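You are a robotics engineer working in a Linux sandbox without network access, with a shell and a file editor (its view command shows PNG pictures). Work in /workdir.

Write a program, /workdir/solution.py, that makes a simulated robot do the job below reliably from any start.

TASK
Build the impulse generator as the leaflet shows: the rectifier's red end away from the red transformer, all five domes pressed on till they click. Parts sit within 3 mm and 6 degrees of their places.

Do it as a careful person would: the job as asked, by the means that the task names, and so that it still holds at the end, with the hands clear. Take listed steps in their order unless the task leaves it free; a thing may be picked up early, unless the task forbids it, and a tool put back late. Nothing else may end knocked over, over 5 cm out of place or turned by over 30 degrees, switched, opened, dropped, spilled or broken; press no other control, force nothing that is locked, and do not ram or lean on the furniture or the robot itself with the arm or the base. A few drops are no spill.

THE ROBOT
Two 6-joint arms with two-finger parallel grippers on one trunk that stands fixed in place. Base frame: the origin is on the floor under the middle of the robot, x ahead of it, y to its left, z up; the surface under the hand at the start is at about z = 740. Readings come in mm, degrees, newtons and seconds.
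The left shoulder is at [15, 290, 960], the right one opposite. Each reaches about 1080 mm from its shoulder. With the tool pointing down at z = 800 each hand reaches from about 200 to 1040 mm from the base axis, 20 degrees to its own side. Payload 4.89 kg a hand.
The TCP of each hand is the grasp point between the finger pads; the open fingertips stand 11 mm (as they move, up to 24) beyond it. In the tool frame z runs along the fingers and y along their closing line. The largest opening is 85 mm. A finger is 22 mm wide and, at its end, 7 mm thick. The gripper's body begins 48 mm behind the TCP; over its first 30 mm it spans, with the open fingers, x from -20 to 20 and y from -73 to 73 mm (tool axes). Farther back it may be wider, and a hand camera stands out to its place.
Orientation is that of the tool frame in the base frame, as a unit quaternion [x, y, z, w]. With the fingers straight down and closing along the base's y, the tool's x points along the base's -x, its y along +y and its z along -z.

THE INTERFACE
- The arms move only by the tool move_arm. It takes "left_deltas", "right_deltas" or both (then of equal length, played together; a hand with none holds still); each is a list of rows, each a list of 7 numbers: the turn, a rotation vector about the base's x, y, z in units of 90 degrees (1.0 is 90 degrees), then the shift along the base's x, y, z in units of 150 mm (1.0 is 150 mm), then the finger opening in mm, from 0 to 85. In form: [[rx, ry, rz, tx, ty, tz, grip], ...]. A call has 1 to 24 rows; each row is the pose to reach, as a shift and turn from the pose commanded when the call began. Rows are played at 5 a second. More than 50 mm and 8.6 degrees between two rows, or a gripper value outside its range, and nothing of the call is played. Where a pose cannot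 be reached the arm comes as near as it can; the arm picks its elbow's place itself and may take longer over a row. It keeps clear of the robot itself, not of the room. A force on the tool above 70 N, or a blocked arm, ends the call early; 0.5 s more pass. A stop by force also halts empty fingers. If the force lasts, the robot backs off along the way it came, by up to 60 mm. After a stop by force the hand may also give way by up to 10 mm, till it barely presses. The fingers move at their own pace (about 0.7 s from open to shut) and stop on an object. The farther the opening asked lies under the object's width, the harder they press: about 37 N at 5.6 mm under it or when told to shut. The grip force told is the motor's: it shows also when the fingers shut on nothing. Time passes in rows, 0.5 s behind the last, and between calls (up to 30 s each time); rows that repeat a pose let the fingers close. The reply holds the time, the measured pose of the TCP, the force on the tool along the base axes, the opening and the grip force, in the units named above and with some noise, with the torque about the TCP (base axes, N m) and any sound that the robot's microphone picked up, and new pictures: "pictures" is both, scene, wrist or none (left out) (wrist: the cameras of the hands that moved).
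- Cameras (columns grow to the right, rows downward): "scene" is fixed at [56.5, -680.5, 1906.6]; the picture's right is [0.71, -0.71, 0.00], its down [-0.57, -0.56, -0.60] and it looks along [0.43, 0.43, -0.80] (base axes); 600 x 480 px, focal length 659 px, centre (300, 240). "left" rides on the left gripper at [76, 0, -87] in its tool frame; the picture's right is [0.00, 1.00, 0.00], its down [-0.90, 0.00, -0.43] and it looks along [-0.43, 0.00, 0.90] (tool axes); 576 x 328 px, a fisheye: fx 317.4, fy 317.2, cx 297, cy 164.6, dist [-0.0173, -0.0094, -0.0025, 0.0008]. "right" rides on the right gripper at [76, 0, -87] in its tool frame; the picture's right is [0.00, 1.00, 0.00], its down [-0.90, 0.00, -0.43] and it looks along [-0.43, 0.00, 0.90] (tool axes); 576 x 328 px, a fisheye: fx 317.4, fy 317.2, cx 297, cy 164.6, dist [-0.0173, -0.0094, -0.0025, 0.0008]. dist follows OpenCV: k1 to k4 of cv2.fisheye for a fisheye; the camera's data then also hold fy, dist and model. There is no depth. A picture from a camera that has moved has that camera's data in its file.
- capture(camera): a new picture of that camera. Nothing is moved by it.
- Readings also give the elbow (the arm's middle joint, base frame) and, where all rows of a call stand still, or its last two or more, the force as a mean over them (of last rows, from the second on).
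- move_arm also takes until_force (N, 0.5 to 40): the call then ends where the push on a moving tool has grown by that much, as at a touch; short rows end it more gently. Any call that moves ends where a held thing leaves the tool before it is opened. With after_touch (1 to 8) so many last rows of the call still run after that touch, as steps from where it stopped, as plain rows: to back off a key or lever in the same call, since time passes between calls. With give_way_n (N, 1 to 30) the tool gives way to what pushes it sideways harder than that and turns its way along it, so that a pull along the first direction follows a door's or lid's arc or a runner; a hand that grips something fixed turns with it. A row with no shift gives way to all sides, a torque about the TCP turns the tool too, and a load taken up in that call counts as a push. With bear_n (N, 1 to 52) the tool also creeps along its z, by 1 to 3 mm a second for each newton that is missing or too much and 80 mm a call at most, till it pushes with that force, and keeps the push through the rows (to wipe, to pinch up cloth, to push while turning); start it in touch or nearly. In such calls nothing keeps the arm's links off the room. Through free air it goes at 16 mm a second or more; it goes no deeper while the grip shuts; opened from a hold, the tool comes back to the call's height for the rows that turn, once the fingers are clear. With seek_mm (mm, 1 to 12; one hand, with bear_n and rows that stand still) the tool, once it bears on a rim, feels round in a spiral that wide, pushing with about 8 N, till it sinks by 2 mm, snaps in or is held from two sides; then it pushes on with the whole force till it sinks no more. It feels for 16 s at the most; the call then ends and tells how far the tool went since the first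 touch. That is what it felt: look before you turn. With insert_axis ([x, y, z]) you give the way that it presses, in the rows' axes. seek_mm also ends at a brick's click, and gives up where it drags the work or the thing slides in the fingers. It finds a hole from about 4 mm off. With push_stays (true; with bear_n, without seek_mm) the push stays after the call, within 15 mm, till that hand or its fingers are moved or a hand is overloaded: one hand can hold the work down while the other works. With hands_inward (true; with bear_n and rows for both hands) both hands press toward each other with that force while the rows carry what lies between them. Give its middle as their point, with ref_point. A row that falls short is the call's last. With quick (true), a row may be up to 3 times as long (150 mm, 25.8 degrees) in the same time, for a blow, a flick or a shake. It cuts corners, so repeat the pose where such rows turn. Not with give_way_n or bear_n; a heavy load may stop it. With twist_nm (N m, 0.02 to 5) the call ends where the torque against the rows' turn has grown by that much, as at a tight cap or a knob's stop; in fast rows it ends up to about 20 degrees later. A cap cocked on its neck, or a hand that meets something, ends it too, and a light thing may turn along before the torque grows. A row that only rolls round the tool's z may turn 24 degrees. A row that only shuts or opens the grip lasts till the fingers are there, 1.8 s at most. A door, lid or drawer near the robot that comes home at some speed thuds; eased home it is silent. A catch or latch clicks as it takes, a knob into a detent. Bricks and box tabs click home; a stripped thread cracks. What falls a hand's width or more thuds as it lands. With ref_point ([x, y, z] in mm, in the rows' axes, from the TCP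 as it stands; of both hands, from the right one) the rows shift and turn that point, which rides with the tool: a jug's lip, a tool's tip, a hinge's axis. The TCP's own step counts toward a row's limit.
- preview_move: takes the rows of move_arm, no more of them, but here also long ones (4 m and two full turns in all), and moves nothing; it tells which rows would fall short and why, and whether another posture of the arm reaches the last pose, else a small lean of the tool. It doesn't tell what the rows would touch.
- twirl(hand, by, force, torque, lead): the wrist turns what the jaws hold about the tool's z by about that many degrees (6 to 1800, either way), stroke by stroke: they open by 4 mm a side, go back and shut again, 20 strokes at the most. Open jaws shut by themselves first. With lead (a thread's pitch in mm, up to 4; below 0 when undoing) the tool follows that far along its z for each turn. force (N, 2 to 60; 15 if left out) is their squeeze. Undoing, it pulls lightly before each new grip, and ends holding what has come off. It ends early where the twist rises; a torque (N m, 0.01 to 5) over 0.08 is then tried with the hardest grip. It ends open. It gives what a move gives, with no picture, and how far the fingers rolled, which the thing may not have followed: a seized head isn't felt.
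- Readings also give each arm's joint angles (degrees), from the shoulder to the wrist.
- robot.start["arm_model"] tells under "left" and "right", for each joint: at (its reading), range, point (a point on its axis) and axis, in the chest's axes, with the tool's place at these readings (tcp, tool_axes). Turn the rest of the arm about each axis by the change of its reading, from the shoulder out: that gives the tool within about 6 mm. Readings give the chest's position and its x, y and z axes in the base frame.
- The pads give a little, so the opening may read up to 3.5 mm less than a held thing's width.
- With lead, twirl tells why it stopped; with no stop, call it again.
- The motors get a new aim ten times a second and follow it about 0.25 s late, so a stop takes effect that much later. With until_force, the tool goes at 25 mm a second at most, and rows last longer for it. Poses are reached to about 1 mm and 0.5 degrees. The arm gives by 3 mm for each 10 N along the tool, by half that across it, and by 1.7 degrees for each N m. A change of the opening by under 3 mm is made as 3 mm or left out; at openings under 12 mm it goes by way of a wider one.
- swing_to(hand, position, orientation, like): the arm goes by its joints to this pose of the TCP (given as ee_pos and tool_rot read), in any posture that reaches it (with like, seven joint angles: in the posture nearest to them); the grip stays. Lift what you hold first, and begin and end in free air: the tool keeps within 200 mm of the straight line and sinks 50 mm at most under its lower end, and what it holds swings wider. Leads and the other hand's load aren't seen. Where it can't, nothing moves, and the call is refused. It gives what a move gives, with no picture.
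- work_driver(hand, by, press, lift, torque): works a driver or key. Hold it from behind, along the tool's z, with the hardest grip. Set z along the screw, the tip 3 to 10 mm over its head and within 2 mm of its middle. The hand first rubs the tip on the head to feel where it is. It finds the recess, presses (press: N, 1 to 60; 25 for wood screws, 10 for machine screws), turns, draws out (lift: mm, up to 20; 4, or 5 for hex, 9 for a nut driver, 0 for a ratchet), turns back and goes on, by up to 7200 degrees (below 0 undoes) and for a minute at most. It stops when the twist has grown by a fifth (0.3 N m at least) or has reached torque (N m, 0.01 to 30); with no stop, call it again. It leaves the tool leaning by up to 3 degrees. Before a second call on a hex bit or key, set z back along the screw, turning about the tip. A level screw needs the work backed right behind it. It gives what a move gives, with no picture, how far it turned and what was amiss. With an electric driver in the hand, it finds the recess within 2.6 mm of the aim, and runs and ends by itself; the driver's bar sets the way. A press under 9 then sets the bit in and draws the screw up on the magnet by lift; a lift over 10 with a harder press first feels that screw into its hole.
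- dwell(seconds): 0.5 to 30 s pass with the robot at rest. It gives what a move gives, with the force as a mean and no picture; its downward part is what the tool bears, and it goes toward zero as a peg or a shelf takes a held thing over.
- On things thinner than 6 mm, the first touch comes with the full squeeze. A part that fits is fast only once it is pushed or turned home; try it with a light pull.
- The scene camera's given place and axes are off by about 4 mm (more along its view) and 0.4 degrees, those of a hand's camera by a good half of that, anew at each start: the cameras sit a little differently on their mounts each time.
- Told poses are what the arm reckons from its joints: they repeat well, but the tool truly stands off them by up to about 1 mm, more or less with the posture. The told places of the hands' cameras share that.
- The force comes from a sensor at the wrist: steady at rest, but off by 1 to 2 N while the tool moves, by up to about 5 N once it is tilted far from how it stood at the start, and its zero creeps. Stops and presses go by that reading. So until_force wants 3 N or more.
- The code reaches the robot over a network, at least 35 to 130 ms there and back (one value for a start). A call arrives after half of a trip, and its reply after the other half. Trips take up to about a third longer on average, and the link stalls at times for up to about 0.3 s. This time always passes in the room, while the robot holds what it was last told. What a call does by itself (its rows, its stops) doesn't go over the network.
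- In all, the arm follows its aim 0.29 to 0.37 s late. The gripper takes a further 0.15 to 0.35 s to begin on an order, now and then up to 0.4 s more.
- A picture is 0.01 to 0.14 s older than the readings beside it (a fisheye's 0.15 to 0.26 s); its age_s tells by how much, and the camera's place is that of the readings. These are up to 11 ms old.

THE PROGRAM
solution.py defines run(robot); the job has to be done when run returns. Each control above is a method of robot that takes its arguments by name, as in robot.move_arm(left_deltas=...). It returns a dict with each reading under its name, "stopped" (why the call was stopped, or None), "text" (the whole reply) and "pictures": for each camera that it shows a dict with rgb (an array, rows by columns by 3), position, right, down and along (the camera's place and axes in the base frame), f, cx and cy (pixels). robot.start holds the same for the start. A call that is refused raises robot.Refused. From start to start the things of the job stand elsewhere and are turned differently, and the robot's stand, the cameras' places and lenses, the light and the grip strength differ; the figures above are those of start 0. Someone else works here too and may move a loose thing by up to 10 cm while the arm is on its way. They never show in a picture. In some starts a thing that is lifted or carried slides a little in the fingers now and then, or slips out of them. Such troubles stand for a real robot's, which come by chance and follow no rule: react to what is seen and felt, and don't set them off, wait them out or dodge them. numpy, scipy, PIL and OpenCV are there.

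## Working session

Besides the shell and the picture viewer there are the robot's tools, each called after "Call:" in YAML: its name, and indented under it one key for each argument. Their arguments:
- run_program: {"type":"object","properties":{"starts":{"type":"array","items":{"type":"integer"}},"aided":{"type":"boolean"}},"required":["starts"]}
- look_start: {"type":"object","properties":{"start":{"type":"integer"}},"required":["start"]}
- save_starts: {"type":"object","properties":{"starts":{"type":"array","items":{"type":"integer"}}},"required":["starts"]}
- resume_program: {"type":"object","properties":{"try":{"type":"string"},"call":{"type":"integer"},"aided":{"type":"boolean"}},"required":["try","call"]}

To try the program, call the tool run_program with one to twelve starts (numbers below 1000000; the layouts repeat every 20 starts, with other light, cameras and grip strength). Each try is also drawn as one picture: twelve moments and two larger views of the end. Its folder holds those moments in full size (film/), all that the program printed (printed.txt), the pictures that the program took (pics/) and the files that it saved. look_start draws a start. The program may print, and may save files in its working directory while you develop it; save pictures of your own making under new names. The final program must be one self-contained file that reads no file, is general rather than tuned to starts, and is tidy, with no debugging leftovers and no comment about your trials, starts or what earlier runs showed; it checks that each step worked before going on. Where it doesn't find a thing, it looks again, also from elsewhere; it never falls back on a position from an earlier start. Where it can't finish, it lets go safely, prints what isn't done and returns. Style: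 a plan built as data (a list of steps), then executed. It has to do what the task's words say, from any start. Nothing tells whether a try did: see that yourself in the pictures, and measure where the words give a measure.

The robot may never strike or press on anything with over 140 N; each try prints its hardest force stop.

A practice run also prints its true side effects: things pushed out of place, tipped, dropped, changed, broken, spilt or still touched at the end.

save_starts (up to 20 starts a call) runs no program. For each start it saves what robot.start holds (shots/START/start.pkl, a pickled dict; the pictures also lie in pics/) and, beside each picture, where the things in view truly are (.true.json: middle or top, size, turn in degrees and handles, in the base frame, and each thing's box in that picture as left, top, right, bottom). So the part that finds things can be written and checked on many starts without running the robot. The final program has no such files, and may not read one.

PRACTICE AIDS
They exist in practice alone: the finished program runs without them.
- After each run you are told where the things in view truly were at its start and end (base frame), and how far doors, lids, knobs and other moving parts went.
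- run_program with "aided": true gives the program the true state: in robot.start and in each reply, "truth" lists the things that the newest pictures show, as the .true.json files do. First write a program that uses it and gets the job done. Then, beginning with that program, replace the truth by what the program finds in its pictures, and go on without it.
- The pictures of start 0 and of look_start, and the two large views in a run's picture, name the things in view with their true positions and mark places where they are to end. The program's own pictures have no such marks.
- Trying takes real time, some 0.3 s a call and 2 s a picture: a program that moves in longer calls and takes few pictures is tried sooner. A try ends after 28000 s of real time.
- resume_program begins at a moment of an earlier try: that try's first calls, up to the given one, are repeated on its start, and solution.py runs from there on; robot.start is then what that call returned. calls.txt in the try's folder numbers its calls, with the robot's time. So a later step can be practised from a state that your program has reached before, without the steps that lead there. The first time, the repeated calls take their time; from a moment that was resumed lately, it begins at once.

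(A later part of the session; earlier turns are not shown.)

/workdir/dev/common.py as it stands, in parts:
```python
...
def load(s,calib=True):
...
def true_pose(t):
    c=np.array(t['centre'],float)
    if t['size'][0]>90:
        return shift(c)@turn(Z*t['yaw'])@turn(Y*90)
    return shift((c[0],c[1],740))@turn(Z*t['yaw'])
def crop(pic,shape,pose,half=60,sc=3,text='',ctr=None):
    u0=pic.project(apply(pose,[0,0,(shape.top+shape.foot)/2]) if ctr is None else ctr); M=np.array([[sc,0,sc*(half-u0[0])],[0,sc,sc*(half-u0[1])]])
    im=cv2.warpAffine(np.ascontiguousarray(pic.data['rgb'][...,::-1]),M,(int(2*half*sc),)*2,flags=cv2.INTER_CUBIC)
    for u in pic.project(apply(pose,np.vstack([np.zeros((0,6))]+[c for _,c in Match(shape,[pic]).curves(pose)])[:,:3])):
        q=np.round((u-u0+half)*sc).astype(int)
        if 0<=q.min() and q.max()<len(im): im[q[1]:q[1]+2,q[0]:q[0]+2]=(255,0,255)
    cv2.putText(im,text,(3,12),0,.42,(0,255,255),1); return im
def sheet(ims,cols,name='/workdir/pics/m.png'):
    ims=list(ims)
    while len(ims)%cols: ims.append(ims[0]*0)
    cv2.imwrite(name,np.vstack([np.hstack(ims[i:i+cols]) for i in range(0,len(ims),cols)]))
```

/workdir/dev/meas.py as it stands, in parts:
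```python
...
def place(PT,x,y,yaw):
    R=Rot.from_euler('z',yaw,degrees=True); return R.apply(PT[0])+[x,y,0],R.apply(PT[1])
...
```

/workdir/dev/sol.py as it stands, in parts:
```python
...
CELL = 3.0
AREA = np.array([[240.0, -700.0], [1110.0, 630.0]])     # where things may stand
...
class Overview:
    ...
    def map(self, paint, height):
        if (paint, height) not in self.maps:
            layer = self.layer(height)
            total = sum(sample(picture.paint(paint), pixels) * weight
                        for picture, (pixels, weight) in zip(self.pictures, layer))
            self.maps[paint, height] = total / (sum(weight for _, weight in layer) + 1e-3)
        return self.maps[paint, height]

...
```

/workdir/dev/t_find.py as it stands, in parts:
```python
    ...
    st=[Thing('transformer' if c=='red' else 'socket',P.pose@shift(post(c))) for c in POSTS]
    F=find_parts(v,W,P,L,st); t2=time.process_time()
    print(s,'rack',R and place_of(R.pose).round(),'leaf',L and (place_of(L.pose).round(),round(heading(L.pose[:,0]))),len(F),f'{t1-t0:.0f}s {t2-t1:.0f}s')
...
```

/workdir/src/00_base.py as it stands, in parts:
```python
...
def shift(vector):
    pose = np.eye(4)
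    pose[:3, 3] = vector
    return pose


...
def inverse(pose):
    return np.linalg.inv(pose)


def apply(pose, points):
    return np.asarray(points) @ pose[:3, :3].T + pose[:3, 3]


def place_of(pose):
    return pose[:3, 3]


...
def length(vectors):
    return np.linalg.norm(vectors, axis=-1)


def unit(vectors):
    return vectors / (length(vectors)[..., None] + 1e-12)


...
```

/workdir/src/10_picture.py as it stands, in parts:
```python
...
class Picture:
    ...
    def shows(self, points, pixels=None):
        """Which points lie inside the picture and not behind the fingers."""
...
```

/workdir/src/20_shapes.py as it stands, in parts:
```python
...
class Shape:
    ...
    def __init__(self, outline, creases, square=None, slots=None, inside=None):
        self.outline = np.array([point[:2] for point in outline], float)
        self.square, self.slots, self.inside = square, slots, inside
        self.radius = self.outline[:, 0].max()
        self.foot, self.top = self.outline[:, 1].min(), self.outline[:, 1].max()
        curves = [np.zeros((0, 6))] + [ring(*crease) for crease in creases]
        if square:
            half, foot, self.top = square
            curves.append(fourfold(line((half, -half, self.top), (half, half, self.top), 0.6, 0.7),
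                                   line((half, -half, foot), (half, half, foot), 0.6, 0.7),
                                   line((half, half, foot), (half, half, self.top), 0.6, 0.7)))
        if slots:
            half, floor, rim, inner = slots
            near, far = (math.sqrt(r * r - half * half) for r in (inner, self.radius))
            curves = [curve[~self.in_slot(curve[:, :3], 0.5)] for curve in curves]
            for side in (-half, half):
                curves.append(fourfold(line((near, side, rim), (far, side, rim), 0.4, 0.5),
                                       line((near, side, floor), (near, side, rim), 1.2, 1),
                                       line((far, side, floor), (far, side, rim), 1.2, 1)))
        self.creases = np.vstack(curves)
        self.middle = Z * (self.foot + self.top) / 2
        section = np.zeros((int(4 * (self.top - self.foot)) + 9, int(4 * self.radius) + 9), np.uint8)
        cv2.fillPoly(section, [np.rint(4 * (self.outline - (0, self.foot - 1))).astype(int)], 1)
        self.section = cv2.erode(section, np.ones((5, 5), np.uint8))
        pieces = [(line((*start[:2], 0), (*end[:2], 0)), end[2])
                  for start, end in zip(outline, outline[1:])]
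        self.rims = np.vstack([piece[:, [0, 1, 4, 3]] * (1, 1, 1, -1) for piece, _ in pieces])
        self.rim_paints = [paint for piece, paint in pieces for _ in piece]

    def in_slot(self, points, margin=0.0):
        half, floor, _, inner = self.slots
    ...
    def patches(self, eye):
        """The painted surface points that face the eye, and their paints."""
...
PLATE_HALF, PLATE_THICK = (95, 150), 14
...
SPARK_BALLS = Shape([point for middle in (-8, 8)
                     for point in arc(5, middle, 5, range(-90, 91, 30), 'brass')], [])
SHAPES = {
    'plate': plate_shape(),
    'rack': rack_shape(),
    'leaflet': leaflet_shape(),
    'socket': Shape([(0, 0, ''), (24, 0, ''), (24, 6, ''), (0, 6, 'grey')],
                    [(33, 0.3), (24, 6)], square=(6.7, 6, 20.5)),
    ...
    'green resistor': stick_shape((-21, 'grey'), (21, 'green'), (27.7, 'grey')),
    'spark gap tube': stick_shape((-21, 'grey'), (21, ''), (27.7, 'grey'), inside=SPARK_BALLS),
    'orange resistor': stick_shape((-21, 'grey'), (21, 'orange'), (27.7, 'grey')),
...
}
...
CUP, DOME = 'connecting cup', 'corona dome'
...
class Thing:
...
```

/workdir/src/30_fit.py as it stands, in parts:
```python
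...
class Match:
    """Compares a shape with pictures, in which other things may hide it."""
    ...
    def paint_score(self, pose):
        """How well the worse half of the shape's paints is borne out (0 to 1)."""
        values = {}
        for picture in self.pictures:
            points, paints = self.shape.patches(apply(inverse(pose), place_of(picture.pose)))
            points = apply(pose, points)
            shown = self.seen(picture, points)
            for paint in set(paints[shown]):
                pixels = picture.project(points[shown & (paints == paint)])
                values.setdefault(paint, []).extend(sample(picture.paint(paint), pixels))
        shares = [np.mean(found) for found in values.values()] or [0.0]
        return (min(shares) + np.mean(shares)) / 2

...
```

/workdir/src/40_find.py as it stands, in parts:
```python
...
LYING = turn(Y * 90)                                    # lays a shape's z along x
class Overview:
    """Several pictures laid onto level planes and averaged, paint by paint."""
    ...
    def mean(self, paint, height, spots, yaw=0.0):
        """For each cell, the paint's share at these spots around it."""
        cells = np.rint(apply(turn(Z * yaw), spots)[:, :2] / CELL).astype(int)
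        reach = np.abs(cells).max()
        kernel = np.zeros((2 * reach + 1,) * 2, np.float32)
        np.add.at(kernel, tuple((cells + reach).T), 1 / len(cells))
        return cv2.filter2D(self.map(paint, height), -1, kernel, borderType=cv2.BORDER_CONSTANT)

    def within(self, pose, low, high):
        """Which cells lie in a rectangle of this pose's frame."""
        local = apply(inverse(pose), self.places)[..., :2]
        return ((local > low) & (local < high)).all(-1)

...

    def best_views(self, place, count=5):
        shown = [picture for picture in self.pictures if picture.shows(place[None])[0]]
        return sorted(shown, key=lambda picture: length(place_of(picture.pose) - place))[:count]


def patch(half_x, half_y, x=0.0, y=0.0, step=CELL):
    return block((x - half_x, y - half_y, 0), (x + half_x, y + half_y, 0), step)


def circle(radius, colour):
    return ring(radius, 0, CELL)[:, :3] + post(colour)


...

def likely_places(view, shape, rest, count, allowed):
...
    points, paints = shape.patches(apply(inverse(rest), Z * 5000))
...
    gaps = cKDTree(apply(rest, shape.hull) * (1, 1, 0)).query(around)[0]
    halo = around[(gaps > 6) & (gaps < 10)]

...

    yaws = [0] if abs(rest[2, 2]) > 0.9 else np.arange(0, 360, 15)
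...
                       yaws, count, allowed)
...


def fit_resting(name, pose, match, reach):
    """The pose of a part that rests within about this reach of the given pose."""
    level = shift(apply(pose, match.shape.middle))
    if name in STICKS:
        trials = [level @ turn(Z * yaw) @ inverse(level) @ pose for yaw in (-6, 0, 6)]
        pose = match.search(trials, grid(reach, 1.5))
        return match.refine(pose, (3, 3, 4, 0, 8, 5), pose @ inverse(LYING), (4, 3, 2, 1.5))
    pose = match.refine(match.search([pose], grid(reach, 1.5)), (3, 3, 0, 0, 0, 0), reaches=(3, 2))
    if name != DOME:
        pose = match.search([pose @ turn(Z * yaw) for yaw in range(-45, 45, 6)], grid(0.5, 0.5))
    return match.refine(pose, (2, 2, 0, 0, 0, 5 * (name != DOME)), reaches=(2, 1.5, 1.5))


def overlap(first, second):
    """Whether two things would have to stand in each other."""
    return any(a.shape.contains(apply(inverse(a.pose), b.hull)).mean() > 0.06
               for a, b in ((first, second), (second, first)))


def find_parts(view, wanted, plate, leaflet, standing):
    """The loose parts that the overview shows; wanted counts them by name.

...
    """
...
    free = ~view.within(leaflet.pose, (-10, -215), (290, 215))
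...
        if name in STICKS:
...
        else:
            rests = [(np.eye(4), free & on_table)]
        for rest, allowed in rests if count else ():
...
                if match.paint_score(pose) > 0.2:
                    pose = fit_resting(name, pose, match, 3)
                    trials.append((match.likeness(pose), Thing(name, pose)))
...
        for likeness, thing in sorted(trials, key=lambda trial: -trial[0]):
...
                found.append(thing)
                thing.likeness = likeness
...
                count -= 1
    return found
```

```bash
cd /workdir && python - <<'E'
s=open('src/40_find.py').read()
a=s.index("def likely_places"); b=s.index("def fit_resting")
s=s[:a]+'''def likely_places(view, shape, rest, count, allowed):
    """Where the overview has the paints that the shape shows when it rests so."""
    points, paints = shape.patches(apply(inverse(rest), Z * 5000))
    groups = {paint: apply(rest, points[paints == paint]) for paint in set(paints)}
    points, _, paints = shape.skin
    for paint in set(paints) - set(groups) - {'', 'grey'}:
        groups[paint] = apply(rest, points[paints == paint] * (0.4, 0.4, 1))
    around = patch(66, 66)
    gaps = cKDTree(apply(rest, shape.hull) * (1, 1, 0)).query(around)[0]
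    halo = around[(gaps > 6) & (gaps < 10)]

    def contrast(paint, spots, yaw):
        height = 8 * round(spots[:, 2].mean() / 8)
        return view.mean(paint, height, spots, yaw) - 0.7 * view.mean(paint, height, halo, yaw)

    yaws = [0] if abs(rest[2, 2]) > 0.9 else np.arange(0, 360, 15)
    peaks = view.peaks(lambda yaw: sum(contrast(*group, yaw) for group in groups.items()),
                       yaws, count, allowed)
    return [pose @ rest for pose, score in peaks if score > 0.12 * len(groups)]


'''+s[b:]
a=s.index("def find_parts")
s=s[:a]+'''def find_parts(view, wanted, plate, leaflet, standing):
    """The loose parts that the overview shows; wanted counts them by name.

    The plainer a part looks, the later it is sought, so that it isn't taken for another.
    """
    half, found = np.array(PLATE_HALF), []
    free = ~view.within(leaflet.pose, (-10, -215), (290, 215))
    on_table = ~view.within(plate.pose, -half - 10, half + 10)
    find_parts.trials = []
    for name in (*COLUMNS, CUP, *STICKS, DOME):
        shape, count, trials = SHAPES[name], wanted.get(name, 0), []
        if name in STICKS:
            rests = [(shift(Z * 10) @ LYING, free), (shift(Z * 23) @ LYING, free)]
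        else:
            rests = [(np.eye(4), free & on_table)]
        for rest, allowed in rests if count else ():
            for pose in likely_places(view, shape, rest, count + 3, allowed):
                match = Match(shape, view.best_views(apply(pose, shape.middle), 4), standing + found)
                if match.paint_score(pose) > 0.2:
                    pose = fit_resting(name, pose, match, 3)
                    trials.append((match.likeness(pose), Thing(name, pose)))
        find_parts.trials += trials
        for likeness, thing in sorted(trials, key=lambda trial: -trial[0]):
            if count and likeness > 0.3 and not any(overlap(thing, other) for other in found + standing):
                found.append(thing)
                thing.likeness = likeness
                free &= length((view.places - thing.middle)[..., :2]) > shape.radius + 8
                count -= 1
    return found


'''
open('src/40_find.py','w').write(s)
s=open('src/20_shapes.py').read()
s=s.replace("COLUMNS = ('support insulator', 'blue capacitor', 'tail resistor', 'yellow capacitor')","COLUMNS = ('yellow capacitor', 'blue capacitor', 'support insulator', 'tail resistor')")
s=s.replace("STICKS = ('rectifier stick', 'green resistor', 'spark gap tube', 'orange resistor')","STICKS = ('rectifier stick', 'green resistor', 'orange resistor', 'spark gap tube')")
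open('src/20_shapes.py','w').write(s)
E
cat > dev/par.sh <<'E'
#!/bin/bash
cd /workdir; export OMP_NUM_THREADS=1 OPENBLAS_NUM_THREADS=1
python -c "import sys;sys.path.insert(0,'dev');import common"
python $1 ${2:-0,1,2,3,4,5,6,7,8,9} > /tmp/a.txt 2>&1 & python $1 ${3:-10,11,12,13,14,15,16,17,18,19} > /tmp/b.txt 2>&1; wait; cat /tmp/a.txt /tmp/b.txt
E
chmod +x dev/par.sh; dev/par.sh dev/t_find.py
```

```text
0 rack [ 740. -341.  740.] leaf (array([ 896., -138.,  740.]), 0) 17 7s 19s
   MISS connecting cup [896.0, 208.0, 757.0] 247.8 [0.29]
    blue 0.73/0.36 conn 0.58/0.29 coro 0.64/0.48 gree 0.61/0.21 oran 0.48/0.21 rect 0.53/0.33 spar 0.48/0.24 supp 0.71/0.34 tail 0.72/0.35 yell 0.64/0.37
1 rack [ 740. -389.  740.] leaf (array([ 900., -128.,  740.]), 2) 18 7s 18s
    blue 0.78/0.25 conn 0.61/0.14 coro 0.70/0.36 gree 0.58/0.30 oran 0.63/0.30 rect 0.58/0.18 spar 0.56/0.29 supp 0.74/0.39 tail 0.77/0.35 yell 0.81/0.39
2 rack [ 640. -340.  740.] leaf (array([ 774., -122.,  740.]), 0) 18 6s 18s
    blue 0.75/0.36 conn 0.46/0.22 coro 0.64/0.50 gree 0.55/0.29 oran 0.49/0.29 rect 0.56/0.27 spar 0.46/0.26 supp 0.71/0.37 tail 0.75/0.35 yell 0.67/0.38
3 rack [ 590. -390.  740.] leaf (array([ 748., -174.,  740.]), 11) 18 7s 18s
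    blue 0.71/0.40 conn 0.56/0.21 coro 0.70/0.00 gree 0.52/0.32 oran 0.58/0.21 rect 0.57/0.16 spar 0.36/0.28 supp 0.69/0.29 tail 0.76/0.40 yell 0.75/0.37
4 rack [ 720. -245.  740.] leaf (array([877.,  48., 740.]), -1) 18 6s 18s
    blue 0.73/0.37 conn 0.57/0.18 coro 0.66/0.32 gree 0.60/0.23 oran 0.51/0.23 rect 0.63/0.44 spar 0.38/0.26 supp 0.73/0.37 tail 0.74/0.22 yell 0.71/0.37
5 rack [ 590. -340.  740.] leaf (array([ 764., -129.,  740.]), 6) 18 6s 17s
    blue 0.79/0.38 conn 0.58/0.22 coro 0.71/0.17 gree 0.58/0.25 oran 0.65/0.25 rect 0.53/0.45 spar 0.61/0.29 supp 0.72/0.38 tail 0.78/0.32 yell 0.82/0.40
6 rack [ 691. -240.  740.] leaf (array([859.,  83., 740.]), -10) 18 6s 18s
    blue 0.73/0.38 conn 0.57/0.17 coro 0.71/0.37 gree 0.62/0.22 oran 0.63/0.22 rect 0.63/0.18 spar 0.56/0.31 supp 0.73/0.35 tail 0.73/0.28 yell 0.80/0.38
7 rack [ 641. -191.  740.] leaf (array([800.,  23., 740.]), 7) 18 6s 19s
    blue 0.71/0.13 conn 0.56/0.21 coro 0.75/0.41 gree 0.62/0.21 oran 0.66/0.21 rect 0.62/0.18 spar 0.59/0.31 supp 0.70/0.36 tail 0.74/0.30 yell 0.72/0.38
8 rack [ 640. -390.  740.] leaf (array([ 823., -159.,  740.]), 10) 18 6s 18s
    blue 0.74/0.35 conn 0.51/0.19 coro 0.74/0.51 gree 0.51/0.27 oran 0.54/0.27 rect 0.48/0.29 spar 0.60/0.27 supp 0.66/0.38 tail 0.76/0.33 yell 0.78/0.38
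9 rack [ 690. -391.  740.] leaf (array([ 868., -101.,  740.]), 7) 18 6s 17s
    blue 0.83/0.38 conn 0.52/0.24 coro 0.64/0.42 gree 0.55/0.33 oran 0.62/0.33 rect 0.54/0.24 spar 0.59/0.30 supp 0.72/0.38 tail 0.76/0.28 yell 0.82/0.41
10 rack [ 582. -261.  740.] leaf (array([758., -28., 740.]), -12) 18 7s 17s
    blue 0.74/0.30 conn 0.50/0.16 coro 0.71/0.38 gree 0.51/0.18 oran 0.60/0.18 rect 0.55/0.20 spar 0.41/0.28 supp 0.70/0.24 tail 0.73/0.35 yell 0.75/0.37
11 rack [ 690. -191.  740.] leaf (array([861.,  23., 740.]), 11) 18 6s 18s
    blue 0.72/0.11 conn 0.53/0.21 coro 0.72/0.25 gree 0.56/0.26 oran 0.65/0.26 rect 0.64/0.23 spar 0.44/0.32 supp 0.70/0.39 tail 0.77/0.25 yell 0.80/0.39
12 rack [ 722. -237.  740.] leaf (array([838., -10., 740.]), -1) 18 6s 18s
    blue 0.79/0.36 conn 0.64/0.20 coro 0.73/0.32 gree 0.64/0.25 oran 0.60/0.22 rect 0.65/0.20 spar 0.53/0.33 supp 0.72/0.36 tail 0.75/0.31 yell 0.79/0.39
13 rack [ 630. -389.  740.] leaf (array([ 796., -120.,  740.]), -3) 17 6s 18s
   MISS blue capacitor [462.0, 263.0, 787.0] 383.7 []
   MISS yellow capacitor [713.0, -27.0, 787.0] 383.9 [0.76]
   MISS spark gap tube [704.0, -205.0, 758.0] 999 []
    blue 0.39/0.29 conn 0.51/0.19 coro 0.62/0.34 gree 0.53/0.24 oran 0.51/0.24 rect 0.50/0.26 supp 0.69/0.34 tail 0.70/0.33 yell 0.76/0.76
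14 rack [ 739. -191.  740.] leaf (array([881.,  82., 740.]), 2) 18 6s 17s
    blue 0.70/0.16 conn 0.57/0.19 coro 0.74/0.12 gree 0.58/0.24 oran 0.63/0.24 rect 0.58/0.18 spar 0.56/0.31 supp 0.72/0.36 tail 0.71/0.28 yell 0.81/0.36
15 rack [ 743. -331.  740.] leaf (array([914., -64., 740.]), -6) 18 6s 17s
    blue 0.77/0.36 conn 0.57/0.25 coro 0.77/0.63 gree 0.57/0.33 oran 0.63/0.33 rect 0.58/0.30 spar 0.61/0.32 supp 0.72/0.37 tail 0.75/0.37 yell 0.80/0.39
16 rack [ 640. -239.  740.] leaf (array([787.,  22., 740.]), -1) 18 6s 18s
    blue 0.80/0.37 conn 0.58/0.21 coro 0.71/0.45 gree 0.64/0.34 oran 0.62/0.23 rect 0.61/0.27 spar 0.57/0.29 supp 0.69/0.39 tail 0.77/0.28 yell 0.83/0.40
17 rack [ 740. -291.  740.] leaf (array([896., -19., 740.]), -2) 18 6s 17s
    blue 0.69/0.37 conn 0.56/0.20 coro 0.69/0.44 gree 0.59/0.21 oran 0.56/0.21 rect 0.54/0.21 spar 0.48/0.33 supp 0.74/0.37 tail 0.77/0.24 yell 0.80/0.37
18 rack [ 621. -235.  740.] leaf (array([688.,  71., 740.]), -5) 18 6s 16s
    blue 0.74/0.31 conn 0.60/0.21 coro 0.76/0.49 gree 0.55/0.31 oran 0.61/0.31 rect 0.57/0.23 spar 0.50/0.35 supp 0.71/0.38 tail 0.77/0.22 yell 0.80/0.37
19 rack [ 790. -291.  740.] leaf (array([952., -93., 740.]), 7) 18 6s 17s
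    blue 0.75/0.36 conn 0.48/0.18 coro 0.70/0.04 gree 0.62/0.26 oran 0.61/0.32 rect 0.52/0.36 spar 0.56/0.28 supp 0.70/0.39 tail 0.79/0.24 yell 0.75/0.39
```

```bash
cd /workdir && python - <<'E'
s=open('src/30_fit.py').read()
s=s.replace('''        """How well the worse half of the shape's paints is borne out (0 to 1)."""
        values = {}
''','''        """How well the shape's paints are borne out (0 to 1); one that isn't seen counts little."""
        values = {paint: [0.2] * 3 for paint in self.shape.paints}
''').replace("values.setdefault(paint, []).extend(","values[paint].extend(").replace("for found in values.values()] or [0.0]","for found in values.values()]")
open('src/30_fit.py','w').write(s)
s=open('src/20_shapes.py').read()
s=s.replace("""        self.rim_paints = [paint for piece, paint in pieces for _ in piece]
""","""        self.rim_paints = [paint for piece, paint in pieces for _ in piece]
        self.paints = sorted({*self.rim_paints, *(inside.paints if inside else ())} - {''})
""")
open('src/20_shapes.py','w').write(s)
s=open('src/40_find.py').read()
s=s.replace("view.best_views(apply(pose, shape.middle), 4)","view.best_views(apply(pose, shape.middle))")
s=s.replace("def best_views(self, place, count=5)","def best_views(self, place, count=6)")
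s=s.replace("""        shown = [picture for picture in self.pictures if picture.shows(place[None])[0]]
""","""        shown = [picture for picture in self.pictures if picture.shows(place[None])[0]
                 and unit(place_of(picture.pose) - place)[2] > 0.62]
""")
open('src/40_find.py','w').write(s)
E
dev/par.sh dev/t_find.py 0,3 13,4
cat > dev/v7.py <<'E'
from common import *
ims=[]
for s,c in((0,(896,208,757)),(13,(704,-205,758)),(3,None)):
    d=load(s); t=[t for t in d['truth'] if (c is None and 'spark' in t['name']) or (c and length(np.array(t['centre'])-c)<2)][0]
    v=Overview(d['survey']); b=v.best_views(np.array(t['centre']))
    r=[crop(p,SHAPES[t['name']],true_pose(t)@shift((0,0,0)),half=45,sc=3) for p in b]
    ims+=r+[r[0]*0]*(6-len(r))
sheet(ims,6)
E
python dev/v7.py
```

```text
0 rack [ 740. -341.  740.] leaf (array([ 896., -138.,  740.]), 0) 17 7s 21s
   MISS connecting cup [896.0, 208.0, 757.0] 247.7 [0.28]
    blue 0.73/0.36 conn 0.53/0.28 coro 0.66/0.46 gree 0.59/0.26 oran 0.47/0.26 rect 0.52/0.28 spar 0.48/0.26 supp 0.71/0.33 tail 0.73/0.43 yell 0.67/0.36
3 rack [ 590. -390.  740.] leaf (array([ 748., -174.,  740.]), 11) 18 6s 19s
    blue 0.69/0.40 conn 0.57/0.37 coro 0.70/0.00 gree 0.51/0.31 oran 0.58/0.20 rect 0.55/0.14 spar 0.32/0.29 supp 0.70/0.28 tail 0.76/0.39 yell 0.75/0.37
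13 rack [ 630. -389.  740.] leaf (array([ 796., -120.,  740.]), -3) 17 7s 20s
   MISS spark gap tube [704.0, -205.0, 758.0] 999 []
    blue 0.73/0.28 conn 0.52/0.42 coro 0.69/0.34 gree 0.52/0.29 oran 0.52/0.29 rect 0.52/0.26 supp 0.65/0.33 tail 0.68/0.34 yell 0.75/0.37
4 rack [ 720. -245.  740.] leaf (array([877.,  48., 740.]), -1) 18 6s 20s
    blue 0.72/0.36 conn 0.56/0.17 coro 0.66/0.42 gree 0.59/0.25 oran 0.50/0.25 rect 0.61/0.31 spar 0.36/0.24 supp 0.71/0.36 tail 0.74/0.28 yell 0.69/0.37
```

View /workdir/pics/m.png

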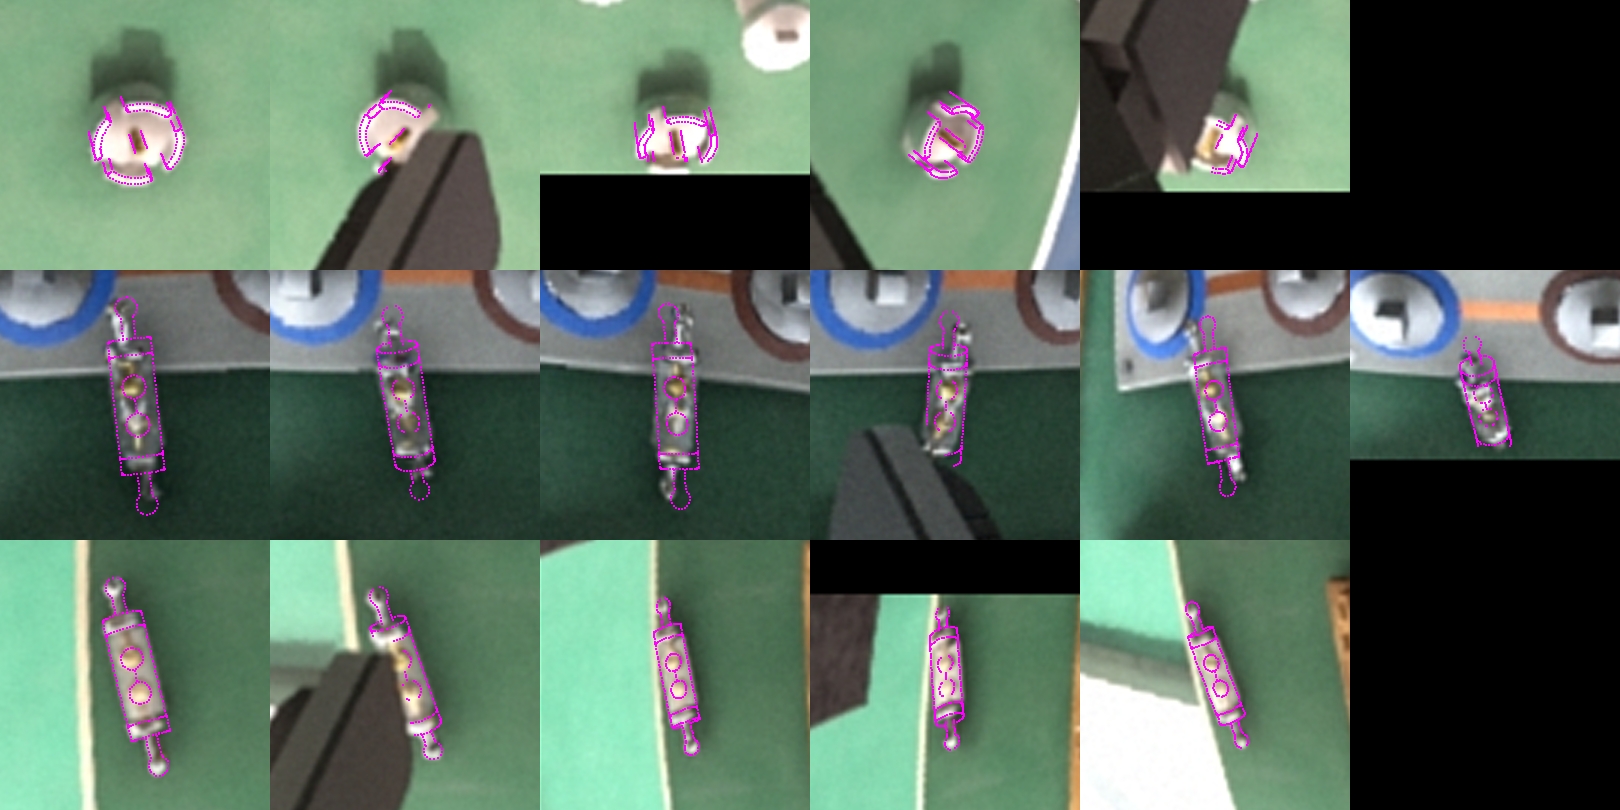

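```bash
cd /workdir && python - <<'E'
s=open('src/10_picture.py').read()
s=s.replace("""    'blue':""","""    'pale brass': ((22, 64), (0.12, 0.6), (60, 300)),
    'glass': ((0, 360), (-1, 0.24), (55, 300)),
    'blue':""")
open('src/10_picture.py','w').write(s)
s=open('src/20_shapes.py').read()
s=s.replace("range(-90, 91, 30), 'brass')","range(-90, 91, 30), 'pale brass')").replace("(21, ''), (27.7, 'grey'), inside","(21, 'glass'), (27.7, 'grey'), inside")
open('src/20_shapes.py','w').write(s)
s=open('src/40_find.py').read()
s=s.replace("count + 3, allowed)","count + (7 if shape.inside else 3), allowed)")
s=s.replace("if score > 0.12 * len(groups)]","if score > 0.25]")
open('src/40_find.py','w').write(s)
E
sed -e "s/^W=.*/W={'spark gap tube':1}/" -e "s/if e>3:/if e>3 and 'spark' in t['name']:/" -e "s/^    pickle.dump.*//" -e "s/^    print(s,'rack'.*/    print(s,end='')/" -e "s/F=find_parts(v,W,P,L,st)/st+=[t for t in pickle.load(open(f'dev\/found{s}.pkl','rb'))['loose'] if t.name not in('spark gap tube',DOME)]; F=find_parts(v,W,P,L,st)/" dev/t_find.py > dev/t_spark.py; dev/par.sh dev/t_spark.py
```

```text
0    spar 0.60/0.30
1    spar 0.56/0.28
2    spar 0.51/0.34
3    spar 0.41/0.29
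4    spar 0.39/0.31
5    spar 0.62/0.29
6    spar 0.53/0.27
7    spar 0.64/0.33
8    spar 0.57/0.35
9    spar 0.62/0.29
10    spar 0.44/0.30
11   MISS spark gap tube [755.0, -84.0, 758.0] 4.3 [0.43, 0.42]
    spar 0.43/0.38
12   MISS spark gap tube [664.0, -68.0, 763.0] 641.5 []
    spar 0.39/0.35
13    spar 0.54/0.35
14    spar 0.54/0.27
15    spar 0.59/0.39
16    spar 0.56/0.18
17    spar 0.51/0.50
18    spar 0.57/0.33
19    spar 0.59/0.41
```

```bash
cd /workdir && cat > dev/v8.py <<'E'
from common import *
ims=[]
for s in (0,3,5,8,12,13,17,19):
    d=load(s); v=Overview(d['survey']); m=v.map('table',0)
    im=cv2.cvtColor((m*255).astype(np.uint8),cv2.COLOR_GRAY2BGR)
    for t in d['truth']:
        c=((np.array(t['centre'][:2])-AREA[0])/CELL).astype(int); cv2.circle(im,(int(c[1]),int(c[0])),2,(0,0,255),-1)
    cv2.putText(im,str(s),(3,12),0,.5,(0,255,255),1)
    ims.append(im)
sheet(ims,4)
E
python dev/v8.py
```

```text
(no output)
```

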